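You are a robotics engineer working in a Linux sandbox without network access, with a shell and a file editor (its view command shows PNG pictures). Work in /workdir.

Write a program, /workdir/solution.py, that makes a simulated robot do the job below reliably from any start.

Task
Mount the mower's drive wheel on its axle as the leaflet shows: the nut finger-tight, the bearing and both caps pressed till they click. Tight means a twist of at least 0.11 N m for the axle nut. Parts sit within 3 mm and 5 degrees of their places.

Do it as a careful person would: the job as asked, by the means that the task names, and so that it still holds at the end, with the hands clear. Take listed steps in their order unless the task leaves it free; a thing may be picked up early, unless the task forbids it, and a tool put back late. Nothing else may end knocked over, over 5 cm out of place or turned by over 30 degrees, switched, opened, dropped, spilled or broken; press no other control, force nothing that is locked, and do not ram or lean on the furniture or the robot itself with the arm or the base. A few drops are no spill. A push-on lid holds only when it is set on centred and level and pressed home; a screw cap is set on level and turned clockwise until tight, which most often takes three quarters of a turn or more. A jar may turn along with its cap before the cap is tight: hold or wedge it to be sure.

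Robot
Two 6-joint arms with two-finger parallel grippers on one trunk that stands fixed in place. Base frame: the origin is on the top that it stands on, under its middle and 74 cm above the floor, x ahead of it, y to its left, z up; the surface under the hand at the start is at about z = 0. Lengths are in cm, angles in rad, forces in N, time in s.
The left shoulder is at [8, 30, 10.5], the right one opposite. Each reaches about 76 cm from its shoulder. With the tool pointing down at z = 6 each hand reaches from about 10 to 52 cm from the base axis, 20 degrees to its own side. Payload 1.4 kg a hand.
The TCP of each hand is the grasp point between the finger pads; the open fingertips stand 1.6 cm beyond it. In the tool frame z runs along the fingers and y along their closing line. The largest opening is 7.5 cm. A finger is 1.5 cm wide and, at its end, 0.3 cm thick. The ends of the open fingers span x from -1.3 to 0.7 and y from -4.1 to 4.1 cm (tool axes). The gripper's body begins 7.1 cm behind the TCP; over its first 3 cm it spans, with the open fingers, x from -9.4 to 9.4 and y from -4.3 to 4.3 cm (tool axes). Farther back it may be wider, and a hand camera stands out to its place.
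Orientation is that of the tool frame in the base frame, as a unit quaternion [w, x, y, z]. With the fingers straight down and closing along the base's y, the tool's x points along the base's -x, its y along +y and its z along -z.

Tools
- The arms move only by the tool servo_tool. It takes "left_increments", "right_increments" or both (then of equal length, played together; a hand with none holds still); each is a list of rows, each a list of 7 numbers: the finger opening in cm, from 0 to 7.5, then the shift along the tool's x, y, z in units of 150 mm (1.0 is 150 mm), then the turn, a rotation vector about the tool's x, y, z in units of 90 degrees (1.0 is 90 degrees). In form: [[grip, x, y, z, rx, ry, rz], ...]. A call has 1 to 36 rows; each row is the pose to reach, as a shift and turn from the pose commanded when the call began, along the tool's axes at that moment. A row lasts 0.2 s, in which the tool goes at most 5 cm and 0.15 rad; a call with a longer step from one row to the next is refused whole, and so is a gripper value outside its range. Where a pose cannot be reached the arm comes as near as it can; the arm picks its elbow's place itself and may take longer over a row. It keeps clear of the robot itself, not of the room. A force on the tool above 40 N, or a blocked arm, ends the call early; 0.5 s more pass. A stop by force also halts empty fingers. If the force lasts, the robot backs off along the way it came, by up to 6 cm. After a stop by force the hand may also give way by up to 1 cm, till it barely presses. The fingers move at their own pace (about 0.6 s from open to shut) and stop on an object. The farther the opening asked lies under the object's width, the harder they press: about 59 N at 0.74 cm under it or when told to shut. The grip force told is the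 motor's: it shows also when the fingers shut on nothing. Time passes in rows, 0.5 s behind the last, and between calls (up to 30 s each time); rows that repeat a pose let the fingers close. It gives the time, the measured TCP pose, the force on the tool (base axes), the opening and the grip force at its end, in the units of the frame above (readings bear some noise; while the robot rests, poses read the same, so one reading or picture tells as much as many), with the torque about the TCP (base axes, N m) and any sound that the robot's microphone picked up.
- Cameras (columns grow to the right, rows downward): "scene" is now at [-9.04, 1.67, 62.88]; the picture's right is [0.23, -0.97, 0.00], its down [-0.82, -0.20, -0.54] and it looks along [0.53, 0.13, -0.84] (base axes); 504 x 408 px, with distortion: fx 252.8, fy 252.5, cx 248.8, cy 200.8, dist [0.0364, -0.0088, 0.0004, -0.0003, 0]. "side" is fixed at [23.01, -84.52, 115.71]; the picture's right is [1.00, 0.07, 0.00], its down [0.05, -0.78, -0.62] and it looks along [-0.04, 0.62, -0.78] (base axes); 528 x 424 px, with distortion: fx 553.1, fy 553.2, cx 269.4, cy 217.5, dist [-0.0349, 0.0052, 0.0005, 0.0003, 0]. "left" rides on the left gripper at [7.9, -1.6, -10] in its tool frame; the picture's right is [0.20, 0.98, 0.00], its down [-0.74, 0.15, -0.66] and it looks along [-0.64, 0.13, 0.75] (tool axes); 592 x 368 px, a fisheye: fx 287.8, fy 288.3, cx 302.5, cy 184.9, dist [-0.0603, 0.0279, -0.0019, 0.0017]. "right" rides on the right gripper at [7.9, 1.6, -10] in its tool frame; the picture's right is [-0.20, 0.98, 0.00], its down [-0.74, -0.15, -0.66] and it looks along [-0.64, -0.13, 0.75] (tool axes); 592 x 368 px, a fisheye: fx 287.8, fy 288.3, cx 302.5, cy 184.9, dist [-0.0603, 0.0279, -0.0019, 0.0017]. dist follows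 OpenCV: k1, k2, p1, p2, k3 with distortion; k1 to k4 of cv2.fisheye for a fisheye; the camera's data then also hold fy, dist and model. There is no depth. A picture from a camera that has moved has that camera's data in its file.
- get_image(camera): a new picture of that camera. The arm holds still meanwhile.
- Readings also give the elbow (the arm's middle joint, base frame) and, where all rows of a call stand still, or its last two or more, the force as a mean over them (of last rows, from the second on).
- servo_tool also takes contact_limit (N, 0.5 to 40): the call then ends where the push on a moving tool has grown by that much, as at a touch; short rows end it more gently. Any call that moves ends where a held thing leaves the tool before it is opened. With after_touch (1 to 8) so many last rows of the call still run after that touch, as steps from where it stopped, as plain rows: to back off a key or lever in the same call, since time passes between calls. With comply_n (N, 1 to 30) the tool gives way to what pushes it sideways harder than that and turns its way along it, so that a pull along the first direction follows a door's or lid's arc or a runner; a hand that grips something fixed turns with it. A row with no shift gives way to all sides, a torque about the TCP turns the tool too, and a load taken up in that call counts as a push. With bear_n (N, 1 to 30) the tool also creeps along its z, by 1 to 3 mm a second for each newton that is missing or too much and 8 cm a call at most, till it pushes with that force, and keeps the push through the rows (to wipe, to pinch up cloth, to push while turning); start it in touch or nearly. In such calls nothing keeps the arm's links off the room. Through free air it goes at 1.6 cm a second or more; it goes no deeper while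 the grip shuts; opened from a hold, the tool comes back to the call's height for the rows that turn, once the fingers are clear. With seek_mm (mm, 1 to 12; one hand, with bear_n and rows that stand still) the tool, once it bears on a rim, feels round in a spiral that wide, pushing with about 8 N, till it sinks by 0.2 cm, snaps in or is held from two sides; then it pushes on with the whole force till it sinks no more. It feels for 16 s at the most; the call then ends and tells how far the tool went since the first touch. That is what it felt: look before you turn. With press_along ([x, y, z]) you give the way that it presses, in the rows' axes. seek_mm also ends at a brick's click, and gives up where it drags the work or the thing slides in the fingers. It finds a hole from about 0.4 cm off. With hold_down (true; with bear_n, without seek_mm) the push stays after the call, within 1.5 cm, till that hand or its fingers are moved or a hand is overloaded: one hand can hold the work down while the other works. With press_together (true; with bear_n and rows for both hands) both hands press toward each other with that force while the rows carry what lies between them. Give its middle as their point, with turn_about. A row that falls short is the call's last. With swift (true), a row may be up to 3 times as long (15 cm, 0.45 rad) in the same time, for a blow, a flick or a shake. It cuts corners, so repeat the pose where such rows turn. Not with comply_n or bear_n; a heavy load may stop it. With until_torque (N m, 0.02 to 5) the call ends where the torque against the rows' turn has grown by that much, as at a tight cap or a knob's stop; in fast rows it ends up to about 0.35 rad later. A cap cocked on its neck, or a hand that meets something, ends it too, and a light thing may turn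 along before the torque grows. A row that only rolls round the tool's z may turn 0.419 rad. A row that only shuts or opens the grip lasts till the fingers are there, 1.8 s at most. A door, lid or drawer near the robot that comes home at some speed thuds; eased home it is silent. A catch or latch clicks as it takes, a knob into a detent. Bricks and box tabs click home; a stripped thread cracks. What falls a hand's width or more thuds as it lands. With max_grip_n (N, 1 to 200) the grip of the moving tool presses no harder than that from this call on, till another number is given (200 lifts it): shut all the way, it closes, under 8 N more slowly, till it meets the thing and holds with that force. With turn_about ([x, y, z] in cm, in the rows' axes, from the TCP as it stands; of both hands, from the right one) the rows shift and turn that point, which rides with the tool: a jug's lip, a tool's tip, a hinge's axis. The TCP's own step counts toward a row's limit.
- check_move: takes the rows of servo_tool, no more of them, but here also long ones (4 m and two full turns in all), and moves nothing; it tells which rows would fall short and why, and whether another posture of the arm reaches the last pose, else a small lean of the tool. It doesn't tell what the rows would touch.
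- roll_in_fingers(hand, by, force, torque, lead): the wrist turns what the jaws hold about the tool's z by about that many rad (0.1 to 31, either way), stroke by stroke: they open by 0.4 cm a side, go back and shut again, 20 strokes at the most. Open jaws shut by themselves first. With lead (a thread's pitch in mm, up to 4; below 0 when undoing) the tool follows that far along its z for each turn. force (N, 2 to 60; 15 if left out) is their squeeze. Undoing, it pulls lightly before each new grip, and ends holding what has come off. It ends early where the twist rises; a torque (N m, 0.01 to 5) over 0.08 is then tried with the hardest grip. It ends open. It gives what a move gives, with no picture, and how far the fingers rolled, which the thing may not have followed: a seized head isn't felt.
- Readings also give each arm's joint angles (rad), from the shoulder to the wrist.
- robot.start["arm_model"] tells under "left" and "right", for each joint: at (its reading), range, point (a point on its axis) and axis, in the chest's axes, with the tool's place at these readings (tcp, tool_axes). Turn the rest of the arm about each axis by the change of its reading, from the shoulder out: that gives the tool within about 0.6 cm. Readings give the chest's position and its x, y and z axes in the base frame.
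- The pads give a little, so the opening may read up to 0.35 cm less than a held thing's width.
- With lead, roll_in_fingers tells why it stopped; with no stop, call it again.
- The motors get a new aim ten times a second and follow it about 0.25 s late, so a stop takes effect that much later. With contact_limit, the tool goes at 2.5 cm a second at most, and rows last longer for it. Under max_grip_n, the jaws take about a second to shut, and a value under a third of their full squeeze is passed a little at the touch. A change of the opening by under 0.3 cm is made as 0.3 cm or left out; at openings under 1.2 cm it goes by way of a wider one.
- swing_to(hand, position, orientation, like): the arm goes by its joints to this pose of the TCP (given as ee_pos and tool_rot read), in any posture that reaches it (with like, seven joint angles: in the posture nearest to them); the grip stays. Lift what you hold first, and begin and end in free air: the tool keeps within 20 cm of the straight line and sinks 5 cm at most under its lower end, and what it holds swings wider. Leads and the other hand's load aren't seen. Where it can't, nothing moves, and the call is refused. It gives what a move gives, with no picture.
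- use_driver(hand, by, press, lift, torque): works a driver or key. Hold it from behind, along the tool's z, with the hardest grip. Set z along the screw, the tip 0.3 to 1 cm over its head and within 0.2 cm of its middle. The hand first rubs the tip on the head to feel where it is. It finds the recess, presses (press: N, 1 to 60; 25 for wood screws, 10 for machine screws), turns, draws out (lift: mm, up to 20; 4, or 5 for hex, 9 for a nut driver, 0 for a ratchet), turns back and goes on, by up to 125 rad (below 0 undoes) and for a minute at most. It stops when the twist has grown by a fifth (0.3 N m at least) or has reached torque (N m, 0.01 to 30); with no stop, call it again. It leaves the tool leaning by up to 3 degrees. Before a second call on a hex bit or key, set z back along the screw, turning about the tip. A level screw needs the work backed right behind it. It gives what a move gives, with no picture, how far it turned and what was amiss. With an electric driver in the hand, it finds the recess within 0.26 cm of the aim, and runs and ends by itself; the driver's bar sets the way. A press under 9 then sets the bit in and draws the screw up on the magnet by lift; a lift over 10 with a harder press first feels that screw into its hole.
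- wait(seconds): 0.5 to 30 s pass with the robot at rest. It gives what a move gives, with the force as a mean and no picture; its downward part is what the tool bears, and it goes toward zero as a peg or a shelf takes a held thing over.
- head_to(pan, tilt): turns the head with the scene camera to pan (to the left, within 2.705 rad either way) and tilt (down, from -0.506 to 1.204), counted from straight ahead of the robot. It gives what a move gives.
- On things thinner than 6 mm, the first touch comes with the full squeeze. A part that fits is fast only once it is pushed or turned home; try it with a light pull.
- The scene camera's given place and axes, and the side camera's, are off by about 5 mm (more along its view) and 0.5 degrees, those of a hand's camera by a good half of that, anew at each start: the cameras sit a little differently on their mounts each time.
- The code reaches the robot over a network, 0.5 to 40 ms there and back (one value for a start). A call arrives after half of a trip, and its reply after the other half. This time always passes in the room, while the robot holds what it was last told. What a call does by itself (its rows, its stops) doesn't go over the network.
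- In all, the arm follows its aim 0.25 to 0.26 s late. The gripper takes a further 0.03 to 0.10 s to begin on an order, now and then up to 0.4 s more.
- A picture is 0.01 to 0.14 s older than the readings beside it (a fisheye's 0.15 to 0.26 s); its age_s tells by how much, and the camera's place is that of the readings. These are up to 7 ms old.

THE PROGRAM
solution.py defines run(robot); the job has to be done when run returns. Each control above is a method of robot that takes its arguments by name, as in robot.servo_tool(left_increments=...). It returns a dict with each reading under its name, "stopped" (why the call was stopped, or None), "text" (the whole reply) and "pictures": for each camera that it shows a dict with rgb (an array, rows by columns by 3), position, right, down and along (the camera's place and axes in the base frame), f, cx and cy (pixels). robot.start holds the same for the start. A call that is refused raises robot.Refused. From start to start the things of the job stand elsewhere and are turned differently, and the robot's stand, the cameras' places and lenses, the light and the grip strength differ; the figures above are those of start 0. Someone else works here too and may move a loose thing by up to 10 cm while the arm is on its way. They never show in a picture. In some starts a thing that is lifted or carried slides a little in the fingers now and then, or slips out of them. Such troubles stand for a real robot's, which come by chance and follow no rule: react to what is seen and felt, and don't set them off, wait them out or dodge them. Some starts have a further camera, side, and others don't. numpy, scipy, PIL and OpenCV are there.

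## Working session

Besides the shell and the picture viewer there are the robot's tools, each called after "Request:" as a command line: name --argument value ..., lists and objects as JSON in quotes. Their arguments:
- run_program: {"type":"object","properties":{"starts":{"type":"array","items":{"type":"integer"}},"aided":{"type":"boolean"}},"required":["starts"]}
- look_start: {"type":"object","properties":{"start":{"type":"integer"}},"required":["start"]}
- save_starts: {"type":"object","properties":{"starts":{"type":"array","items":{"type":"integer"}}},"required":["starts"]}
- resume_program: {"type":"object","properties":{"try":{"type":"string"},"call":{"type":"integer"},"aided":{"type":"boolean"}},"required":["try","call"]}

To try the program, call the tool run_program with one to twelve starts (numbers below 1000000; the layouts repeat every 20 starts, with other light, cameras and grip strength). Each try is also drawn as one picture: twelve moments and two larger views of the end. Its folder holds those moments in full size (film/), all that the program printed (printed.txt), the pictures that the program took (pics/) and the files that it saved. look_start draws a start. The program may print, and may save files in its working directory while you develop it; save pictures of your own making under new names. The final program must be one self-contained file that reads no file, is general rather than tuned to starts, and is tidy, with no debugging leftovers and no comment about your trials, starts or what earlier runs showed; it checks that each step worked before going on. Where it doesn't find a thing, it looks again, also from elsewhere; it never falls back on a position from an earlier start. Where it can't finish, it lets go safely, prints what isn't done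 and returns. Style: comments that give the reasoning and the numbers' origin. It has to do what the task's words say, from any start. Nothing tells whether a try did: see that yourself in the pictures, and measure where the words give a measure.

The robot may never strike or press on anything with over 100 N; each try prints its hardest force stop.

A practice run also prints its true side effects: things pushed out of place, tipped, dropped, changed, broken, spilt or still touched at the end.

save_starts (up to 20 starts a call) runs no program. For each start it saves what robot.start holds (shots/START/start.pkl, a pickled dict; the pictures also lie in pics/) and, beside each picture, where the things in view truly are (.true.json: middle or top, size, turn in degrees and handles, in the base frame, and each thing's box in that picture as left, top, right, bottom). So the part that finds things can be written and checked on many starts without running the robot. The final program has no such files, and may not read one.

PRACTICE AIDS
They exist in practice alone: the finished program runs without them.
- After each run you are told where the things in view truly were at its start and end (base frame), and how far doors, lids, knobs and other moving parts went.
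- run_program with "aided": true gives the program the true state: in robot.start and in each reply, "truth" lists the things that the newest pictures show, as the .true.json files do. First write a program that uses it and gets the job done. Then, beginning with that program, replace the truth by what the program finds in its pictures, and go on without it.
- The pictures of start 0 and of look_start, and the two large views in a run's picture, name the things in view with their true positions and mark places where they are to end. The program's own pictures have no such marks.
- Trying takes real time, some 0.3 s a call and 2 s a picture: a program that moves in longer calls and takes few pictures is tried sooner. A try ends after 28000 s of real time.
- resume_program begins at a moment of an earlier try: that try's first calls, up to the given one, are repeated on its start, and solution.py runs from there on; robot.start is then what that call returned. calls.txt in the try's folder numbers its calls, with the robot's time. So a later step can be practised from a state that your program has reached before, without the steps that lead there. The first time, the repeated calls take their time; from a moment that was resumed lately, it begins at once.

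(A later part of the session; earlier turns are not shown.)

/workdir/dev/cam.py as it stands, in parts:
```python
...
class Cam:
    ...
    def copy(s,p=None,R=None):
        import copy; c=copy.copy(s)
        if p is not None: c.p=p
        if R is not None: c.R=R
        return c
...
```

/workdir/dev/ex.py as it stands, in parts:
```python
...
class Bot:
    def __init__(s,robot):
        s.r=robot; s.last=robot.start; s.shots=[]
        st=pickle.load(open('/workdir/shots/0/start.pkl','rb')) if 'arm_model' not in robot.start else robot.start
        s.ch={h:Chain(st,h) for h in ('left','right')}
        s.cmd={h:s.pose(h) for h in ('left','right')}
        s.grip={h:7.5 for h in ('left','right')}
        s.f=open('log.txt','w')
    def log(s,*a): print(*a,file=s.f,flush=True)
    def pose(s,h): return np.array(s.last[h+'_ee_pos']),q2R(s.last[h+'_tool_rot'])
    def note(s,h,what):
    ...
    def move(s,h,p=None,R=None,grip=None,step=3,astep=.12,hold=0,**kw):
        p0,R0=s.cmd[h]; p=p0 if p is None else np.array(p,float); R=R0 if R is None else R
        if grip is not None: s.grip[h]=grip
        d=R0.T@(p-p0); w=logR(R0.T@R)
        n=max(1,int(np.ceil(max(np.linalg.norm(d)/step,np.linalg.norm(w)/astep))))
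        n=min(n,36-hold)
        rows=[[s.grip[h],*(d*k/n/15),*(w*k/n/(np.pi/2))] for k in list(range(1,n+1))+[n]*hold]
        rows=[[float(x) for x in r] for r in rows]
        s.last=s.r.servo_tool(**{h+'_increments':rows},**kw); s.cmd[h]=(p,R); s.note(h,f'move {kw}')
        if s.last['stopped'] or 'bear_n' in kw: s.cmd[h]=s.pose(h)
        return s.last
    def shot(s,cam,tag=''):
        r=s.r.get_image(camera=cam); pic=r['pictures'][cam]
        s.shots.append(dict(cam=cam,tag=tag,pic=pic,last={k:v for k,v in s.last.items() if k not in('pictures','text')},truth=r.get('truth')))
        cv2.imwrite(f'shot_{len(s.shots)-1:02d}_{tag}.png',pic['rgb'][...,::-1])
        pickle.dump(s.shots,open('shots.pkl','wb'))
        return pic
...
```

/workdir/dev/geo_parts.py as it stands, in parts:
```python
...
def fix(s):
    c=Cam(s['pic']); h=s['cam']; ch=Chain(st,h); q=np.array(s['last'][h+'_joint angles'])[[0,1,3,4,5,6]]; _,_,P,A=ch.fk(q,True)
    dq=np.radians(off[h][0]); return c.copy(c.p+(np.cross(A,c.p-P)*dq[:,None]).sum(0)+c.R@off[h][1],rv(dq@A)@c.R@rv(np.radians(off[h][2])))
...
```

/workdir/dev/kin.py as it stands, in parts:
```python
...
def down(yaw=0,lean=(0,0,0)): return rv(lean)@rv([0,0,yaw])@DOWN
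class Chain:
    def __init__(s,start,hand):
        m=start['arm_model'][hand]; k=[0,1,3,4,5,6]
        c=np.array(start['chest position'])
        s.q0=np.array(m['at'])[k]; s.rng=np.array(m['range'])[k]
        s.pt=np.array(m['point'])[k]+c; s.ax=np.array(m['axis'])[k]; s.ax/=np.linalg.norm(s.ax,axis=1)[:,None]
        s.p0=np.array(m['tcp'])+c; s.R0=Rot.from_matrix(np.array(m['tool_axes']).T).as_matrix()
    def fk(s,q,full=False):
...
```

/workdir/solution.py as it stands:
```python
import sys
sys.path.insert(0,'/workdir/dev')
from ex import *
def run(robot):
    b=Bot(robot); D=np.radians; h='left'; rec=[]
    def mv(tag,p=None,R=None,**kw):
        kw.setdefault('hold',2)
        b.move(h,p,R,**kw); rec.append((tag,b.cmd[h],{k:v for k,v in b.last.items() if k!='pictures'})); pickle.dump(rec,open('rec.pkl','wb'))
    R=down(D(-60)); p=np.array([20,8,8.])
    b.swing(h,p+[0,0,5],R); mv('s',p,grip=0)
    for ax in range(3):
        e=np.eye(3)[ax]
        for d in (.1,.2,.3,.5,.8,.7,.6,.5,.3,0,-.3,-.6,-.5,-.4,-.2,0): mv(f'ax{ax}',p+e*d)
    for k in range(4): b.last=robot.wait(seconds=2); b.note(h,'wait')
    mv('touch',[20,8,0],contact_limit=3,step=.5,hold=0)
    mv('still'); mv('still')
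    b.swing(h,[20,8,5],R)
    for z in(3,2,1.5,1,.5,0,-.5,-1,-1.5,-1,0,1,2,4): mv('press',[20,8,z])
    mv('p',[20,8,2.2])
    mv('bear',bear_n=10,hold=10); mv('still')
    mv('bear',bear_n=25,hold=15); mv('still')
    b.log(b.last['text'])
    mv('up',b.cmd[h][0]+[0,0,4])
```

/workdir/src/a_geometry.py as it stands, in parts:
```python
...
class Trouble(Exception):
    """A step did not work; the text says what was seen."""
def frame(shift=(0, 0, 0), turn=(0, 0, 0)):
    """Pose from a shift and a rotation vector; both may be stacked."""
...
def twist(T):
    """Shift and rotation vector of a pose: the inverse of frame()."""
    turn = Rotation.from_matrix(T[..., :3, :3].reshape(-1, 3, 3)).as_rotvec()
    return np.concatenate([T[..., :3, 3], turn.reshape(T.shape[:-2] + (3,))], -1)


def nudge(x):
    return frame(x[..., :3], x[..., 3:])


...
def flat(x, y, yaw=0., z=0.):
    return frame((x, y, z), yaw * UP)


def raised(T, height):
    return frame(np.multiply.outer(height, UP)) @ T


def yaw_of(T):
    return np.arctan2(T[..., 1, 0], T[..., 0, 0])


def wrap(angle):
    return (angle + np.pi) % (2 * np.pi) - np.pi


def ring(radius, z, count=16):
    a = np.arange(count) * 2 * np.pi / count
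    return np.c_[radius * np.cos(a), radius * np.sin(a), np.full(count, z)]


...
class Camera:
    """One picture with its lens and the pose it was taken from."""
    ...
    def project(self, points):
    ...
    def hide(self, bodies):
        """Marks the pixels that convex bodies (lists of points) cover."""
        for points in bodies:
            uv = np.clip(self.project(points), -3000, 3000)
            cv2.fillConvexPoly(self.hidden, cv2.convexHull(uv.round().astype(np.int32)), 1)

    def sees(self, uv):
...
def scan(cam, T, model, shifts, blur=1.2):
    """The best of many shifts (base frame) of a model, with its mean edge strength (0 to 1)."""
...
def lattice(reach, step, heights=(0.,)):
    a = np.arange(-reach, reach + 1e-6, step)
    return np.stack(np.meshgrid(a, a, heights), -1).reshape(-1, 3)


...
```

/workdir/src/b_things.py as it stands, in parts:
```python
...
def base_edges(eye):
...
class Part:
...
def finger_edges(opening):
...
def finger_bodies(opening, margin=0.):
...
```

```bash
cd /workdir/src && cat > c_arm.py <<'E'


# ---------------------------------------------------------------- an arm

DOWN = frame(turn=(0, np.pi, 0))     # fingers down, the hand camera on the robot's side
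JOINTS = [0, 1, 3, 4, 5, 6]          # the third of the seven readings is no joint
ROW_UNITS = np.array([15.] * 3 + [np.pi / 2] * 3)
MOUNTS = {'left': frame((7.84, -1.635, -10.09), (-.5987, -.487, 1.3041)),
          'right': frame((7.84, 1.635, -10.09), (-.5139, -.632, 1.6901))}
STIFFNESS = 7.5                      # N for each cm that the command lies under what the tool touches
# How far the real arm may differ from its readings: six joint offsets, the shoulder's sag with
# reach, the place and tilt of its foot, and the place and turn of the camera on its mount.
ERROR_SPREAD = np.r_[[rad(2.5)] * 6, rad(.5), [.2] * 3, rad([.3, .3, .01]), .25, .2, .33, [rad(.3)] * 3]
# What that model leaves unexplained in one picture.
VIEW_SPREAD = np.r_[[.04] * 3, [rad(.12)] * 3]


class Place:
    """Where a thing rests. `spread` is the trust in the first guess (x, y, yaw)."""

    def __init__(self, x, y, yaw=0., z=0., spread=(3., 3., 3.)):
        self.guess, self.spread = np.array([x, y, yaw], float), np.array(spread)
        self.at, self.z = self.guess.copy(), z

    @property
    def pose(self):
        return flat(*self.at, self.z)


class Arm:
    """Moves by true poses: what the camera has seen corrects what the motors read."""

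    def __init__(self, job, side, start):
        self.job, self.side = job, side
        model, chest = start['arm_model'][side], np.array(start['chest position'])
        self.rest, self.range = np.array(model['at'])[JOINTS], np.array(model['range'])[JOINTS]
        self.points, self.axes = np.array(model['point'])[JOINTS] + chest, np.array(model['axis'])[JOINTS]
        self.axes /= norm(self.axes, axis=1, keepdims=True)
        self.screws = np.zeros((6, 4, 4))
        self.screws[:, :3, :3] = np.cross(np.eye(3), self.axes[:, None])
        self.screws[:, :3, 3] = np.cross(self.points, self.axes)
        self.tool = frame(chest + model['tcp'], Rotation.from_matrix(np.transpose(model['tool_axes'])).as_rotvec())
        self.foot = self.points[0, :2]
        self.error, self.views = np.zeros(len(ERROR_SPREAD)), []
        self.grip = 7.5
        self.load, self.hold = None, None            # the part in the fingers and its pose in the tool frame
        self.aim = self.angles                       # joint angles of the commanded pose
        self.lag = np.zeros(6)                       # how far the command must lead for the joints to arrive

    # ---- readings

    def read(self, key):
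        return self.job.reply[f'{self.side}_{key}']

    @property
    def reading(self):
        return frame(self.read('ee_pos'), Rotation.from_quat(np.roll(self.read('tool_rot'), -1)).as_rotvec())

    @property
    def angles(self):
        """Joint angles that fit the tool's place, which is read more finely than the joints."""
        return self.inverse(self.reading, np.array(self.read('joint angles'))[JOINTS], 3)[0]

    @property
    def pose(self):
        return self.true_pose(self.angles)

    # ---- kinematics

    def links(self, q):
        a = (q - self.rest)[..., None, None]
        T = np.eye(4) + np.sin(a) * self.screws + (1 - np.cos(a)) * (self.screws @ self.screws)
        for i in range(1, 6):
            T[..., i, :, :] = T[..., i - 1, :, :] @ T[..., i, :, :]
        return T

    def forward(self, q):
        return self.links(q)[..., 5, :, :] @ self.tool

    def inverse(self, T, q, rounds=20):
        """Damped Newton steps; gives the angles and by how many cm they miss the pose."""
        q = np.broadcast_to(q, T.shape[:-2] + (6,)).copy()
        for _ in range(rounds):
            links = self.links(q)
            now = links[..., 5, :, :] @ self.tool
            miss = np.concatenate([T[..., :3, 3] - now[..., :3, 3], 20 * twist(T @ inv(now))[..., 3:]], -1)
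            if np.abs(miss).max() < 1e-3:
                break
            axes = (links[..., :3, :3] @ self.axes[..., None])[..., 0]
            points = put(links, self.points[:, None])[..., 0, :]
            slope = np.concatenate([np.cross(axes, now[..., None, :3, 3] - points), 20 * axes], -1)
            step = np.linalg.solve(slope @ slope.swapaxes(-1, -2) + .3 * np.eye(6), slope @ miss[..., None])[..., 0]
            q += step / np.maximum(1, np.abs(step).max(-1, keepdims=True) / .4)
            q[..., 2] = q[..., 2].clip(.1, 2.75)     # keep the elbow up and bent
        return q, norm(miss, axis=-1)

    def offsets(self, q, error):
        offsets = np.broadcast_to(error[:6], q.shape).copy()
        offsets[..., 1] += error[6] * (q[..., 1] - .4)
        return offsets

    def true_pose(self, q, error=None):
        error = self.error if error is None else error
        foot = flat(*self.foot)
        return foot @ nudge(error[7:13]) @ inv(foot) @ self.forward(q + self.offsets(q, error))

    def reach(self, T):
        """Angles that bring the real tool to these poses, and the room (rad) left to the joints' ends."""
        foot = flat(*self.foot)
        T = foot @ inv(nudge(self.error[7:13])) @ inv(foot) @ T
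        wrist = put(T, np.array([[-4.4, 0, -16.5]]))[..., 0, :]          # where the last two axes cross
        bearing = self.bearing(wrist)
        q = np.broadcast_to([0, .6, 1.5, .9, np.pi / 2, 0], T.shape[:-2] + (6,)).copy()
        q[..., 0] = bearing * self.axes[0, 2]
        q[..., 5] = wrap(yaw_of(T @ DOWN) - bearing) * np.sign(self.axes[5, 2])
        q, miss = self.inverse(T, q)
        q = q - self.offsets(q - self.error[:6], self.error)
        room = np.minimum(q - self.range[:, 0], self.range[:, 1] - q).min(-1)
        return q, np.where(miss < .02, room, -1.)

    def bearing(self, points):
        return np.arctan2(points[..., 1] - self.foot[1], points[..., 0] - self.foot[0])

    # ---- pictures and calibration

    def look(self):
        """A picture from the hand, placed as truly as is known, with the gripper masked out."""
        cam = Camera(self.job.call('get_image', camera=self.side)['pictures'][self.side])
        cam.angles = self.inverse(cam.pose @ inv(MOUNTS[self.side]), self.angles, 3)[0]
        cam.opening = self.read('opening')
        self.job.record(self, cam)  # DBG
        return self.placed(cam)

    def placed(self, cam):
        cam.tool = self.true_pose(cam.angles)
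        cam.pose = cam.tool @ MOUNTS[self.side] @ nudge(self.error[13:])
        cam.hidden[:] = 0
        cam.hide(put(cam.tool, body) for body in finger_bodies(cam.opening, .1) + [PALM])
        return cam

    def learn(self, cam, fit, place):
        """Keeps what a fit says about a thing's pose before the camera (place None: the fingers)."""
        u, s, vt = np.linalg.svd(fit.slope, full_matrices=False)
        slope, miss = s[:, None] * vt, u.T @ fit.miss
        soften = inv(np.linalg.cholesky(np.eye(6) + slope @ np.diag(VIEW_SPREAD ** 2) @ slope.T))
        self.views.append((cam.angles, place, inv(fit.pose) @ cam.pose, soften @ slope, soften @ miss))

    def calibrate(self):
        """The arm's errors and the things' places that best explain all its pictures."""
        angles, owners, seen, slopes, misses = zip(*self.views)
        angles, seen, slopes, misses = map(np.array, (angles, seen, slopes, misses))
        places = list(dict.fromkeys(p for p in owners if p))
        index = np.array([places.index(p) if p else 0 for p in owners])
        fingers = np.array([p is None for p in owners])[:, None, None]
        heights, n = np.array([p.z for p in places]), len(ERROR_SPREAD)
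        guess = np.concatenate([np.zeros(n)] + [p.guess for p in places])
        spread = np.concatenate([ERROR_SPREAD] + [p.spread for p in places])

        def residuals(x):
            tools = self.true_pose(angles, x[:n])
            at = x[n:].reshape(-1, 3)
            things = np.where(fingers, tools, frame(np.c_[at[:, :2], heights], at[:, 2:] * UP)[index])
            off = twist(seen @ inv(tools @ MOUNTS[self.side] @ nudge(x[13:n])) @ things)
            return np.r_[((slopes @ off[..., None])[..., 0] + misses).ravel(), (x - guess) / spread]

        start = np.concatenate([self.error] + [p.at for p in places])
        result = least_squares(residuals, start, x_scale=spread, loss='soft_l1', f_scale=2.5, max_nfev=12)
        self.error = result.x[:n]
        for place, at in zip(places, result.x[n:].reshape(-1, 3)):
            place.at = at
        self.job.log('calibrate', self.side, np.round(norm(result.fun[:6 * len(angles)].reshape(-1, 6), axis=1), 1)[-12:], 'dq', np.round(np.degrees(self.error[:7]), 2), 'foot', np.round(self.error[7:10], 2), np.round(np.degrees(self.error[10:12]), 2), 'mount', np.round(self.error[13:16], 2), np.round(np.degrees(self.error[16:]), 2), 'last', np.round(places[index[-1]].at, 3))  # DBG

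    # ---- motion

    def send(self, path, rest=0, **options):
        """Commands a list of joint angles, one row each."""
        path = np.clip(np.r_[path, [path[-1]] * rest] if rest else path, self.range[:, 0] + .005, self.range[:, 1] - .005)
        for first in range(0, len(path), 22):        # 22 rows turn by less than half a circle
            piece = path[first:first + 22]
            rows = np.c_[np.full(len(piece), self.grip), twist(inv(self.forward(self.aim)) @ self.forward(piece)) / ROW_UNITS]
            reply = self.job.call('servo_tool', **{self.side + '_increments': rows.tolist()}, **options)
            self.aim = piece[-1]
            if reply['stopped']:
                self.aim = self.angles
                raise Trouble(f"the {self.side} arm was stopped: {reply['stopped']}")

    def follow(self, corners, speed=3., rest=0, **options):
        """Runs through these joint angles at up to `speed` cm a row, easing in and out."""
        corners = np.r_[[self.aim], np.reshape(corners, (-1, 6)) + self.lag]
        path = np.concatenate([np.linspace(a, b, 12, endpoint=False) for a, b in zip(corners, corners[1:])] + [corners[-1:]])
        poses = self.forward(path)
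        steps = twist(inv(poses[:-1]) @ poses[1:])
        rows = np.maximum(norm(steps[:, :3], axis=1) / speed, norm(steps[:, 3:], axis=1) / .12)
        length = np.r_[0, np.cumsum(rows + 1e-9)]
        count = int(np.ceil(length[-1])) + (2 if length[-1] > 1 else 0)
        pace = np.minimum(1, np.minimum(np.arange(count) + 1, count - np.arange(count)) * .4)
        when = np.cumsum(pace) / pace.sum() * length[-1]
        self.send(np.stack([np.interp(when, length, column) for column in path.T], 1), rest, **options)

    def line(self, goal, speed=1.5, rest=0, **options):
        """A straight move of the tool."""
        start = self.true_pose(self.aim - self.lag)
        way = twist(inv(start) @ goal)
        count = 1 + int(norm(way[:3]) + 10 * norm(way[3:]))
        q, room = self.reach(start @ nudge(np.linspace(0, way, count + 1)[1:]))
        if room.min() < -.03:
            raise Trouble(f'the {self.side} arm cannot reach {goal[:3, 3].round(1)}')
        self.follow(q, speed, rest, **options)

    def arrive(self, goal, tolerance=.04):
        """Comes to rest exactly at a pose.

        Friction leaves each joint up to 0.015 rad short, but by the same amount whenever it comes
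        from the same side. So the tool comes down from a little above and aside, as it will go on
        afterwards, and leads the command by what it fell short the time before."""
        q = self.reach(goal)[0]
        run_up = q - [.025, .03, .04, -.05, .02, .02]
        for _ in range(5):
            self.follow([run_up], 1.5, rest=1)
            self.follow([q], .5, rest=2)
            miss = twist(inv(self.pose) @ goal)
            self.job.log('  arrive miss', np.round(miss[:3], 3), np.round(np.degrees(miss[3:]), 2), 'lag', np.round(self.lag * 1e3, 1))  # DBG
            if norm(miss[:3] * [1, 1, .4]) < tolerance and norm(miss[3:]) < rad(.5):
                break
            self.lag = self.lag + q - self.angles

    def fingers(self, opening, **options):
        self.grip = float(np.clip(opening, 0, 7.5))
        self.send(np.array([self.aim] * 3), **options)
E
cat > d_room.py <<'E'


# ---------------------------------------------------------------- room to move

CELL = .25
MAP_CORNER, MAP_SHAPE = np.array([-30., -95.]), (480, 760)


def cells(points):
    i, j = np.moveaxis(((points[..., :2] - MAP_CORNER) / CELL).round().astype(int), -1, 0)
    return i.clip(0, MAP_SHAPE[0] - 1), j.clip(0, MAP_SHAPE[1] - 1)


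def paint(heights, points):
    """Raises a height map to the top of a convex body."""
    patch = np.zeros(MAP_SHAPE, np.uint8)
    cv2.fillConvexPoly(patch, cv2.convexHull(np.transpose(cells(points)[::-1]).astype(np.int32)), 1)
    np.maximum(heights, patch * np.float32(points[:, 2].max()), out=heights)


def swollen(heights, margin):
    """The same things, wider and higher by a margin; the bare bench stays as it is."""
    size = 2 * int(round(margin / CELL)) + 1
    wide = cv2.dilate(heights, cv2.getStructuringElement(cv2.MORPH_ELLIPSE, (size, size)))
    return np.where(wide > 0, wide + margin, 0)


def overlap(heights, poses, points):
    """How deep (cm) the points reach into the height map, for each pose."""
    P = put(poses, points)
    return (heights[cells(P)] - P[..., 2]).max(-1).clip(0, 8)


def hand_points(opening, load=None, hold=None):
    bodies = finger_bodies(opening) + [PALM, WRIST]
    if load:
        bodies += [put(hold, ring(r * share, z0, 6 + int(4 * r))) for r, z0, _ in load.shape for share in (.5, .75, 1)]
    return np.concatenate(bodies)


def leaned(T, bearing, lean):
    """The tool tipped so that its fingers point away from the arm's foot."""
    axis = np.stack([np.sin(bearing), -np.cos(bearing), 0 * bearing], -1)
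    T = np.broadcast_to(T, np.shape(lean) + (4, 4))
    return frame(T[..., :3, 3], axis * np.asarray(lean)[..., None]) @ frame(-T[..., :3, 3]) @ T


def travel(arm, goal, heights):
    """To a pose in free air, by the route that best keeps clear: up, drawn in, round, out and down."""
    first, (last, room) = arm.aim - arm.lag, arm.reach(goal)
    if room < 0:
        raise Trouble(f'the {arm.side} arm cannot reach {goal[:3, 3].round(1)}')
    levels, radii, leans = np.meshgrid([0, 8, 12, 15.5, 19, 24], [99, 42, 34, 27, 21], rad([0, 8, 16, 25, 40, 55]), indexing='ij')
    vias = []
    for end in (arm.true_pose(first), goal):
        way = end[:2, 3] - arm.foot
        shift = np.concatenate([np.minimum(radii / norm(way) - 1, 0)[..., None] * way, (levels - end[2, 3]).clip(0)[..., None]], -1)
        q, room = arm.reach(leaned(frame(shift) @ end, arm.bearing(end[:3, 3]), leans))
        least = (room > .03).argmax(-1)[..., None]               # the least lean that reaches it
        vias.append(np.take_along_axis(q, least[..., None], -2)[(room > .03).any(-1), 0])
    points = hand_points(arm.grip, arm.load, arm.hold)
    maps = [(swollen(heights, margin), weight) for margin, weight in ((.25, 60), (1.5, 8), (3., .7))]

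    def cost(a, b, count):
        poses = arm.true_pose(np.linspace(*np.broadcast_arrays(a, b), count))
        length = norm(np.diff(poses[..., :3, 3], axis=0), axis=-1).sum(0) + 4 * norm(a - b, axis=-1)
        low = (1.5 - put(poses, points)[..., 2].min(-1)).clip(0)
        return length * (1 + (20 * low + sum(w * overlap(m, poses, points) for m, w in maps)).mean(0))

    out, back = cost(first, vias[0], 10), cost(vias[1], last, 10)
    routes = [(cost(first, last, 40), [last])]
    for i in np.argsort(out)[:14]:
        across = out[i] + cost(vias[0][i], vias[1], 20) + back
        routes.append((across.min(), [vias[0][i], vias[1][across.argmin()], last]))
    price, route = min(routes, key=lambda r: r[0])
    arm.job.log('  travel', arm.side, round(price), [np.round(arm.true_pose(q)[:3, 3], 1).tolist() for q in route])  # DBG
    arm.lag = np.zeros(6)
    arm.follow(route, 2.5 if arm.load else 3.5, rest=2)
E
cat > ../build.py <<'E'
import glob,sys,re
src=''.join(open(f).read() for f in sorted(glob.glob('/workdir/src/[a-z]_*.py')))
open('/workdir/dev/core.py','w').write(src)
if 'final' in sys.argv:
    out=''.join(l for l in src.splitlines(True) if not l.rstrip().endswith('# DBG'))
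    open('/workdir/solution.py','w').write(out)
E
```

```text
(no output)
```

```bash
cd /workdir/src && cat > f_job.py <<'E'


# ---------------------------------------------------------------- the job

LOOSE = np.r_[[1.] * 3, [rad(3)] * 3]            # how far a fit may move a thing that is only roughly known
SURE = np.r_[[.15] * 3, [rad(.4)] * 3]           # ... and one that is known from the calibrated arm


def lean_to_reach(arm, T):
    """The pose with the least outward lean that the arm reaches, or None."""
    poses = leaned(T, arm.bearing(T[:3, 3]), rad(np.arange(0, 60, 4)))
    reached = arm.reach(poses)[1] > .06
    return poses[reached.argmax()] if reached.any() else None


def grasp_pose(part, yaw, lean):
    """The tool in the part's frame: fingertips astride its axis, tipped about the closing line."""
    tips = frame(np.multiply.outer(part.tips + .65 * np.abs(np.sin(lean)), UP), np.multiply.outer(yaw, UP))
    return tips @ frame(turn=np.multiply.outer(lean, [0, -1, 0])) @ DOWN @ frame(-TIP * UP)


class Job:
    def __init__(self, robot):
        self.robot, self.reply = robot, robot.start
        self.arms = [Arm(self, side, robot.start) for side in ('left', 'right')]
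        self.base = None
        self.places = {}                 # where each loose part lies
        self.mounted = {}                # the pose of each mounted part
        self.clutter = np.zeros(MAP_SHAPE, np.float32)

    def call(self, name, **arguments):
        reply = getattr(self.robot, name)(**arguments)
        self.note(name, arguments, reply)  # DBG
        if 'left_ee_pos' in reply:
            self.reply = reply
        return reply

    def heights(self, without=None):
        heights = self.clutter.copy()
        board = np.array([(x, y, BOARD_TOP) for x in BOARD_X for y in BOARD_Y])
        fixed = [board, ring(.6, AXLE_TOP), ring(.6, SHAFT_TOP) + (SHAFT_X, 0, 0), ring(1.6, BOARD_TOP + 1.6) + (3.4, -11.3, 0)]
        bodies = [put(self.base.pose, body) for body in fixed]
        for part, pose in [*self.mounted.items(), *((part, place.pose) for part, place in self.places.items())]:
            if part is not without:
                bodies += part.bodies(pose)
        for body in bodies:
            paint(heights, body)
        return heights

    def measure_arm(self, arm):
        """Looks at the base from several sides to learn how the arm differs from its readings."""
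        base = self.base if arm is self.main else Place(*self.base.at, spread=(.1, .1, rad(.2)))
        heights = self.heights()
        for back, aside, z, yaw, lean, tip in ((0, 0, 15, 0, 0, 0), (5, 0, 20, 0, 25, 0), (0, 5, 14, -20, 0, 12),
                                               (0, 0, 13.5, -70, 0, 0), (10, 0, 12, 0, 0, 0), (0, 0, 13.5, 70, 0, 0)):
            axle = base.pose[:3, 3]
            distance = norm(axle[:2] - arm.foot)
            yaw = rad(yaw) * (1 if distance < 42 else .5)
            out = flat(*arm.foot, arm.bearing(axle)) @ frame((min(distance, 38) - back, aside, z))
            goal = lean_to_reach(arm, out @ frame(turn=(rad(-tip), rad(-lean), 0)) @ flat(0, 0, yaw) @ DOWN)
            if goal is None:
                continue
            travel(arm, goal, heights)
            cam = arm.look()
            wide = not arm.views
            tries = [scan(cam, base.pose @ flat(0, 0, yaw), base_edges(cam.eye(base.pose)), lattice(4.5 if wide else 1.6, .2), 2)
                     for yaw in rad([-9, -6, -3, 0, 3, 6, 9] if wide else [-1.5, 1.5])]
            fit = Fit(cam, base_edges, max(tries, key=lambda t: t[0])[1], LOOSE, (8, 6, 4, 3, 2, 1.5))
            self.show(cam, 'base', fit)  # DBG
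            if fit.share > .55:
                arm.learn(cam, fit, base)
                self.see_fingers(arm, cam)
                arm.calibrate()

    def see_fingers(self, arm, cam):
        """The fingers' outline tells how the camera really sits on its mount."""
        cam.hidden[:] = 0
        model = finger_edges(cam.opening)
        start = scan(cam, cam.tool, model, lattice(.7, .05, (-.5, -.25, 0, .25, .5)))[1]
        fit = Fit(cam, lambda eye: model, start, np.r_[[.3] * 3, [rad(.1)] * 3])
        self.show(cam, 'fingers', fit)  # DBG
        if fit.share > .65:
            arm.learn(cam, fit, None)

    def sight(self, arm, part, reach):
        """Finds a loose part within `reach` of where it is thought to lie, and corrects its place."""
        cam, place = arm.look(), self.places[part]
        turns = np.arange(0, part.repeat, rad(5)) if part.repeat and place.spread[2] > 1 else [0]
        best = scan(cam, place.pose, part.edges(cam.eye(place.pose)), lattice(reach, .07))[1]
        tries = [scan(cam, best @ flat(0, 0, a), part.edges(cam.eye(best @ flat(0, 0, a))), lattice(.21, .07)) for a in turns]
        fit = Fit(cam, part.edges, max(tries, key=lambda t: t[0])[1], np.r_[[.3] * 3, rad([.5, .5, 4])])
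        self.show(cam, part.name, fit)  # DBG
        if place.spread[2] > 1:
            place = self.places[part] = Place(*fit.pose[:2, 3], yaw_of(fit.pose), spread=(1, 1, .2))
        arm.learn(cam, fit, place)
        arm.calibrate()
        return fit

    def see_load(self, arm, cam, spread):
        """Where the part really sits in the fingers."""
        fit = Fit(cam, arm.load.edges, cam.tool @ arm.hold, spread)
        self.log('  load moved', np.round(twist(inv(cam.tool @ arm.hold) @ fit.pose) * [1, 1, 1, 57.3, 57.3, 57.3], 2), 'opening', cam.opening)  # DBG
        self.show(cam, 'held ' + arm.load.name, fit)  # DBG
        arm.hold = inv(cam.tool) @ fit.pose
        return fit

    def pick(self, arm, part, yaw, lean):
        def grasp():
            place = self.places[part].pose
            return place @ grasp_pose(part, yaw - yaw_of(place), lean)
        arm.grip = min(7.5, part.width + 2.5)
        above = part.height - part.tips + .7
        travel(arm, raised(grasp(), above + 3.5), self.heights())
        self.sight(arm, part, 1.5)
        arm.line(raised(grasp(), above), rest=2)
        self.sight(arm, part, .35)
        arm.arrive(raised(grasp(), above), .08)
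        arm.line(grasp(), .5, rest=2)
        self.log('  at grasp', np.round(twist(inv(arm.pose) @ grasp()), 3))  # DBG
        arm.fingers(0)
        arm.load, arm.hold = part, inv(arm.pose) @ self.places.pop(part).pose
        self.see_load(arm, arm.look(), np.r_[.2, .2, .05, rad([1, 1, 3])])
        arm.line(raised(arm.true_pose(arm.aim - arm.lag), 3), 1, rest=2)
        self.see_load(arm, arm.look(), np.r_[.1, .1, .1, rad([1, 1, 3])])
E
cat > ../dev/dbg.py <<'E'
import sys,pickle,time,os,json
sys.path.insert(0,'/workdir/dev')
import core
from core import *
np.set_printoptions(suppress=True,precision=3,linewidth=220)
Part.__reduce__=lambda s:(part_named,(s.name,))
def part_named(n): return [p for p in core.PARTS if p.name==n][0]
ST=dict(f=None,calls=0,shots=0,n=0,truth={},t0=time.time())
def log(self,*a):
    if ST['f'] is None: ST['f']=open('log.txt','w')
    print(f"[{ST['calls']} {self.reply['time_s']:.0f}s]",*a,file=ST['f'],flush=True)
def note(self,name,args,reply):
    ST['calls']+=1
    for t in reply.get('truth') or []: ST['truth'][t['name']]=t
    if name=='get_image': return
    extra={k:v for k,v in reply.items() if not k.startswith(('left','right','chest','head','time','text','truth','pict','stopped','arm_m'))}
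    if reply.get('stopped') or extra or name not in('servo_tool','head_to') or any(k for k in args if not k.endswith('increments')):
        log(self,'   call',name,{k:v for k,v in args.items() if not k.endswith('increments')},'stopped:',reply.get('stopped'),extra)
def record(self,arm,cam):
    ST['shots']+=1; os.makedirs('cams',exist_ok=True)
    d=dict(cam.__dict__); d['rgb']=cam.rgb.astype(np.uint8); d.pop('hidden'); d['side']=arm.side if arm else 'scene'; d['truth']=dict(ST['truth'])
    if arm: d.update(error=arm.error.copy(),load=arm.load and arm.load.name,hold=arm.hold)
    cam.number=ST['shots']; pickle.dump(d,open(f"cams/{ST['shots']:03d}.pkl",'wb'))
def show(self,cam,tag,fit,zoom=None):
    ST['n']+=1; os.makedirs('fits',exist_ok=True)
    log(self,f"  fit {ST['n']} pic {getattr(cam,'number',0)} {tag}: share {fit.share:.2f} seen {fit.seen:.2f}",np.round(twist(fit.pose)*[1,1,1,57.3,57.3,57.3],2))
    uv=cam.project(fit.points); lo=np.clip(uv.min(0)-25,0,[500,300]).astype(int); hi=np.clip(uv.max(0)+25,lo+20,cam.rgb.shape[1::-1]).astype(int)
    sc=min(5,560/(hi-lo)[0],400/(hi-lo)[1])
    im=cv2.resize(np.clip(cam.rgb[lo[1]:hi[1],lo[0]:hi[0],::-1]*1.4,0,255).astype(np.uint8),None,fx=sc,fy=sc,interpolation=cv2.INTER_CUBIC)
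    seen=cam.sees(uv)
    for u,ok,s in zip(uv,fit.agree,seen):
        if np.abs(u).max()<3000: cv2.circle(im,tuple(np.round((u-lo+.5)*sc-.5).astype(int).tolist()),1,(0,255,0) if ok else (255,0,255) if s else (255,128,0),-1)
    if cam.fisheye: im=im[::-1,::-1]
    cv2.imwrite(f"fits/{ST['n']:03d}_{tag.replace(' ','_')}.png",im)
    pickle.dump((getattr(cam,'number',0),tag,inv(cam.pose)@fit.pose,cam.hidden.astype(bool),fit.share),open(f"fits/{ST['n']:03d}.pkl",'wb'))
def save(job,name):
    r,job.robot=job.robot,None; rep=job.reply; job.reply={k:v for k,v in rep.items() if k!='pictures'}
    pickle.dump((job,ST['calls'],ST['truth']),open(f'state_{name}.pkl','wb')); job.robot=r; job.reply=rep
    job.log('== saved',name,'at call',ST['calls'],'real',round(time.time()-ST['t0']))
def load(robot,path):
    job,ST['calls'],ST['truth']=pickle.load(open(path,'rb')); job.robot=robot; return job
Job.log=log; Job.note=note; Job.record=record; Job.show=show; Job.save=save
E
cd /workdir; python3 build.py; cat > solution.py <<'E'
import sys
sys.path.insert(0,'/workdir/dev')
from dbg import *
def tr(job,name):
    t=ST['truth'][name]; job.log('TRUTH',name,t['centre'],t['yaw'],t['tilt'],t['foot_top_z'])
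def run(robot):
    job=Job(robot); L,R=job.arms; job.main=L
    job.base=Place(32,16.4,rad(-4),spread=(.6,.6,rad(1)))
    for t in robot.start['truth']:
        for p in PARTS:
            if p.name==t['name']: job.places[p]=Place(*t['centre'][:2])
    job.measure_arm(L)
    job.save('cal')
    job.pick(L,SHIELD,rad(-40),rad(20))
    tr(job,SHIELD.name)
    job.save('shield')
E
```

```text
(no output)
```

Request:
run_program --starts '[3]' --aided true

```text
start 3: the program ran to its end; ended at 48 s after 29 calls; force stops 0; side effects: none; picture: runs/007_start3/film.png
truly, at the start (base frame, cm): dust shield middle [35.9, -6.4, 0.8], turned 139.0 degrees; pinion gear middle [20.0, -0.7, 0.7], turned 26.0 degrees; drive wheel middle [37.2, 36.6, 2.2], turned 100.0 degrees; pinion cap middle [25.2, 10.6, 0.5], turned 125.0 degrees; wheel bearing middle [27.0, -22.4, 0.6], turned -172.0 degrees; axle nut middle [26.3, -36.9, 0.6], turned 123.0 degrees; hub cap middle [37.4, -27.9, 1.5], turned 105.0 degrees; carburetor middle [40.7, -49.5, 2.6], turned -102.0 degrees; insulator block middle [30.7, -49.3, 0.7], turned -82.0 degrees; hank of rope middle [69.0, -33.0, 4.4], turned -84.0 degrees; wheel leaflet middle [64.4, 10.0, 13.3], turned -95.0 degrees; carburetor gasket middle [37.0, -60.0, 1.5], turned -90.0 degrees; spacer plate middle [43.5, -60.0, 1.6], turned -90.0 degrees; gasket stand middle [37.0, -60.0, 0.7], turned -90.0 degrees; port gasket middle [30.5, -60.0, 1.5], turned -90.0 degrees; paint can middle [66.0, 64.0, 7.9], turned -70.0 degrees
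truly, at the end (base frame, cm): dust shield middle [42.1, -12.9, 0.8], turned 139.0 degrees; pinion gear middle [20.0, -0.7, 0.7], turned 26.0 degrees; drive wheel middle [37.2, 36.6, 2.2], turned 100.0 degrees; pinion cap middle [25.2, 10.6, 0.5], turned 125.0 degrees; wheel bearing middle [27.0, -22.4, 0.6], turned -172.0 degrees; axle nut middle [26.3, -36.9, 0.6], turned 123.0 degrees; hub cap middle [37.4, -27.9, 1.5], turned 105.0 degrees; carburetor middle [40.7, -49.5, 2.6], turned -102.0 degrees; insulator block middle [30.7, -49.3, 0.7], turned -82.0 degrees; hank of rope middle [69.0, -33.0, 4.4], turned -84.0 degrees; carburetor gasket middle [37.0, -60.0, 1.5], turned -90.0 degrees; spacer plate middle [43.5, -60.0, 1.6], turned -90.0 degrees; wheel leaflet middle [64.4, 10.0, 13.3], turned -95.0 degrees; gasket stand middle [37.0, -60.0, 0.7], turned -90.0 degrees; port gasket middle [30.5, -60.0, 1.5], turned -90.0 degrees
```

```bash
cd /workdir; cat $(ls -d runs/* | tail -1)/log.txt | cut -c1-260
```

```text
[0 0s]   travel left 18 [[39.6, 29.6, 11.6], [32.0, 16.4, 15.0], [32.0, 16.4, 15.0]]
[2 3s]   fit 1 pic 1 base: share 0.95 seen 0.90 [31.92 16.17 -0.43  1.53  0.65 -4.59]
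[2 3s]   fit 2 pic 1 fingers: share 0.98 seen 1.00 [  32.46   15.95   14.54  -42.33 -174.63    0.64]
[2 3s] calibrate left [0.1 0.7] dq [-0.9  -0.59  0.04 -0.56 -1.32 -0.25  0.  ] foot [-0.    0.02 -0.01] [-0.04  0.  ] mount [ 0.34 -0.16 -0.39] [-0.15  0.14  0.17] last [32.044 16.253 -0.07 ]
[2 3s]   travel left 10 [[32.2, 16.4, 15.2], [27.6, 18.6, 20.0], [27.6, 18.6, 20.0]]
[4 6s]   fit 3 pic 2 base: share 0.93 seen 0.94 [32.36 16.47 -0.11  1.51 -0.78 -3.29]
[4 6s]   fit 4 pic 2 fingers: share 0.97 seen 1.00 [ 27.73  18.53  19.99  37.19 151.49  -8.39]
[4 6s] calibrate left [1.7 0.5 1.8 0.6] dq [ 0.96 -0.05 -1.13 -0.12 -1.64  3.66 -0.26] foot [ 0.03  0.12 -0.19] [ 0.23 -0.1 ] mount [ 0.32 -0.13 -0.38] [-0.14  0.19  0.14] last [31.749 14.908 -0.031]
[4 6s]   travel left 14 [[27.3, 17.4, 20.1], [34.3, 19.2, 14.0], [34.3, 19.2, 14.0]]
[6 9s]   fit 5 pic 3 base: share 0.96 seen 0.90 [31.65 15.02 -0.03  0.02  0.18 -1.64]
[6 9s]   fit 6 pic 3 fingers: share 0.90 seen 1.00 [  34.06   19.32   14.    -75.47 -161.3    17.99]
[6 9s] calibrate left [1.9 0.8 1.8 0.4 1.9 0.5] dq [ 0.87 -0.22 -1.31  0.17 -1.82  3.5  -0.25] foot [ 0.04  0.12 -0.33] [ 0.29 -0.13] mount [ 0.3  -0.13 -0.37] [-0.13  0.31  0.17] last [31.666 14.959 -0.031]
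[6 9s]   travel left 8 [[31.7, 15.0, 13.5]]
[8 12s]   fit 7 pic 4 base: share 0.95 seen 0.73 [31.77 14.82  0.05 -0.17 -0.17 -2.03]
[8 12s]   fit 8 pic 4 fingers: share 1.00 seen 1.00 [  31.86   14.88   13.31 -137.24 -115.78    0.78]
[8 12s] calibrate left [1.2 0.5 1.6 0.5 3.  0.6 1.9 0.5] dq [ 0.78 -0.25 -0.92 -0.09 -2.05  3.81 -0.15] foot [ 0.04  0.12 -0.21] [ 0.56 -0.3 ] mount [ 0.31 -0.14 -0.37] [-0.16  0.21  0.17] last [31.593 14.836 -0.027]
[8 12s]   travel left 15 [[31.6, 14.9, 13.5], [23.0, 19.9, 12.0], [23.0, 19.9, 12.0]]
[10 16s]   fit 9 pic 5 base: share 0.94 seen 0.73 [31.59 14.93 -0.    0.07  0.24 -1.07]
[10 16s]   fit 10 pic 5 fingers: share 0.94 seen 1.00 [  23.01   19.79   12.01  -48.45 -173.     -0.01]
[10 16s] calibrate left [1.6 0.5 1.9 0.5 2.6 0.6 2.8 0.5 2.9 0.5] dq [ 0.75 -0.29 -0.99  0.03 -1.99  3.58 -0.06] foot [ 0.04  0.12 -0.27] [ 0.52 -0.26] mount [ 0.31 -0.14 -0.37] [-0.16  0.2   0.17] last [31.601 14.913 -0.029]
[10 16s]   travel left 15 [[23.0, 20.0, 12.0], [31.6, 14.9, 13.5], [31.6, 14.9, 13.5]]
[12 20s]   fit 11 pic 6 base: share 0.92 seen 0.89 [31.68 15.01 -0.01 -0.22 -0.08 -1.46]
[12 20s]   fit 12 pic 6 fingers: share 0.53 seen 1.00 [ 31.08  14.72  14.06 -59.8  169.57  -0.22]
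[12 20s] calibrate left [2.1 0.5 2.1 0.3 2.5 0.5 3.3 0.4 2.6 0.3 2.7] dq [ 0.77 -0.4  -0.83  0.02 -1.98  3.54  0.05] foot [ 0.05  0.12 -0.25] [ 0.52 -0.24] mount [ 0.31 -0.15 -0.38] [-0.17  0.25  0.17] last [31.553 14.972 -0.029]
[12 20s] == saved cal at call 12 real 17
[12 20s]   travel left 31 [[31.5, 14.9, 15.5], [35.5, -6.1, 7.5], [35.5, -6.1, 7.5]]
[14 25s]   fit 13 pic 7 dust shield: share 0.89 seen 0.90 [  35.51   -7.78    0.39    0.22   -0.84 -132.83]
[14 25s] calibrate left [2.5 0.7 3.5 0.3 2.3 0.6 2.9 0.5 2.6 0.3 2.5 1.7] dq [ 0.5  -0.29 -0.8   0.15 -2.43  3.28  0.54] foot [ 0.06  0.11 -0.29] [ 0.88 -0.49] mount [ 0.3  -0.15 -0.38] [-0.17  0.28  0.17] last [35.479 -7.647 -2.321]
[16 27s]   fit 14 pic 8 dust shield: share 0.17 seen 0.93 [  35.95   -7.59   -0.05    0.11   -0.1  -133.79]
[16 27s] calibrate left [0.7 3.2 0.4 2.5 0.6 2.8 0.6 2.6 0.4 2.5 5.9 5.8] dq [ 0.7  -0.16 -0.82  0.02 -2.3   3.42  0.44] foot [ 0.05  0.12 -0.24] [ 0.77 -0.45] mount [ 0.3  -0.15 -0.38] [-0.18  0.28  0.17] last [35.621 -7.712 -2.323]
[18 31s]   arrive miss [ 0.456 -0.058  0.757] [-0.52  0.6  -0.01] lag [0. 0. 0. 0. 0. 0.]
[20 34s]   arrive miss [-0.263 -0.193 -0.447] [ 0.24 -0.15  0.08] lag [  4.8  10.3  15.5 -13.4   8.4   5.3]
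[22 38s]   arrive miss [0.086 0.199 0.129] [-0.05  0.29 -0.29] lag [ 7.2 10.  -4.1  3.1  5.7  6. ]
[24 42s]   arrive miss [ 0.075 -0.02  -0.001] [-0.01  0.07  0.33] lag [ 2.6 12.3 -2.7  4.2  4.1  7.1]
[25 44s]   at grasp [-0.022  0.013  0.155 -0.001 -0.001  0.004]
[27 46s]   load moved [ 0.02  0.08 -0.   -0.04 -0.95 -2.34] opening 0.0
[27 46s]   fit 15 pic 9 held dust shield: share 0.14 seen 0.75 [  35.73   -7.82   -0.02   -1.16   -0.45 -135.43]
[29 48s]   load moved [ 0.   -0.01 -0.05  0.8  -0.47  0.52] opening 0.0
[29 48s]   fit 16 pic 10 held dust shield: share 0.23 seen 0.76 [  35.55   -7.63    1.85   -1.68   -0.23 -134.91]
[29 48s] TRUTH dust shield [42.1, -12.9, 0.8] 139.0 0 [0.0, 1.6]
[29 48s] == saved shield at call 29 real 33
```

```bash
cd /workdir; cat > solution.py <<'E'
import sys
sys.path.insert(0,'/workdir/dev')
from dbg import *
def run(robot):
    job=load(robot,'/workdir/runs/007_start3/state_cal.pkl'); L,R=job.arms
    for goal in (frame((31.5,15,12.5),(0,0,rad(-30)))@DOWN, leaned(frame((30,-2,6),(0,0,rad(-50)))@DOWN,rad(-53),rad(10))):
        travel(L,raised(goal,2),job.heights())
        q=L.reach(goal)[0]
        for scale,speed,rest in((1,.5,2),(1,.2,2),(1.6,.3,2),(1,.2,8)):
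            for k in range(5):
                L.follow([q-scale*np.array([.025,.03,.04,-.05,.02,.02])],1.5,rest=1); e0=L.aim-L.angles
                L.follow([q],speed,rest=rest)
                job.log(scale,speed,rest,'up',np.round(e0*1e3),'e',np.round((q-L.angles)*1e3,1),'miss',np.round(twist(inv(L.pose)@goal)[:3],2))
        for k in range(4):
            job.call('wait',seconds=2);job.log('wait e',np.round((q-L.angles)*1e3,1),'miss',np.round(twist(inv(L.pose)@goal)[:3],2))
        for k in range(1,9):
            g=raised(goal,-.2*k); L.line(g,.2,rest=1); job.log('down e',np.round((L.aim-L.angles)*1e3,1),'miss',np.round(twist(inv(L.pose)@g)[:3],2))
E
```

```text
(no output)
```

Request:
resume_program --try "007_start3" --call 12 --aided true

```text
start 3: the program ran to its end; ended at 267 s after 106 calls; force stops 0; side effects: none; picture: runs/008_start3/film.png
truly, at the start (base frame, cm): dust shield middle [35.9, -6.4, 0.8], turned 139.0 degrees; pinion gear middle [20.0, -0.7, 0.7], turned 26.0 degrees; drive wheel middle [37.2, 36.6, 2.2], turned 100.0 degrees; pinion cap middle [25.2, 10.6, 0.5], turned 125.0 degrees; wheel bearing middle [27.0, -22.4, 0.6], turned -172.0 degrees; axle nut middle [26.3, -36.9, 0.6], turned 123.0 degrees; hub cap middle [37.4, -27.9, 1.5], turned 105.0 degrees; carburetor middle [40.7, -49.5, 2.6], turned -102.0 degrees; insulator block middle [30.7, -49.3, 0.7], turned -82.0 degrees; hank of rope middle [69.0, -33.0, 4.4], turned -84.0 degrees; wheel leaflet middle [64.4, 10.0, 13.3], turned -95.0 degrees; carburetor gasket middle [37.0, -60.0, 1.5], turned -90.0 degrees; spacer plate middle [43.5, -60.0, 1.6], turned -90.0 degrees; gasket stand middle [37.0, -60.0, 0.7], turned -90.0 degrees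; port gasket middle [30.5, -60.0, 1.5], turned -90.0 degrees; paint can middle [66.0, 64.0, 7.9], turned -70.0 degrees
truly, at the end (base frame, cm): dust shield middle [42.1, -12.9, 0.8], turned 139.0 degrees; pinion gear middle [20.0, -0.7, 0.7], turned 26.0 degrees; drive wheel middle [37.2, 36.6, 2.2], turned 100.0 degrees; pinion cap middle [25.2, 10.6, 0.5], turned 125.0 degrees; wheel bearing middle [27.0, -22.4, 0.6], turned -172.0 degrees; axle nut middle [26.3, -36.9, 0.6], turned 123.0 degrees; hub cap middle [37.4, -27.9, 1.5], turned 105.0 degrees; carburetor middle [40.7, -49.5, 2.6], turned -102.0 degrees; insulator block middle [30.7, -49.3, 0.7], turned -82.0 degrees; hank of rope middle [69.0, -33.0, 4.4], turned -84.0 degrees; carburetor gasket middle [37.0, -60.0, 1.5], turned -90.0 degrees; spacer plate middle [43.5, -60.0, 1.6], turned -90.0 degrees; gasket stand middle [37.0, -60.0, 0.7], turned -90.0 degrees; port gasket middle [30.5, -60.0, 1.5], turned -90.0 degrees; wheel leaflet middle [64.4, 10.0, 13.3], turned -95.0 degrees
```

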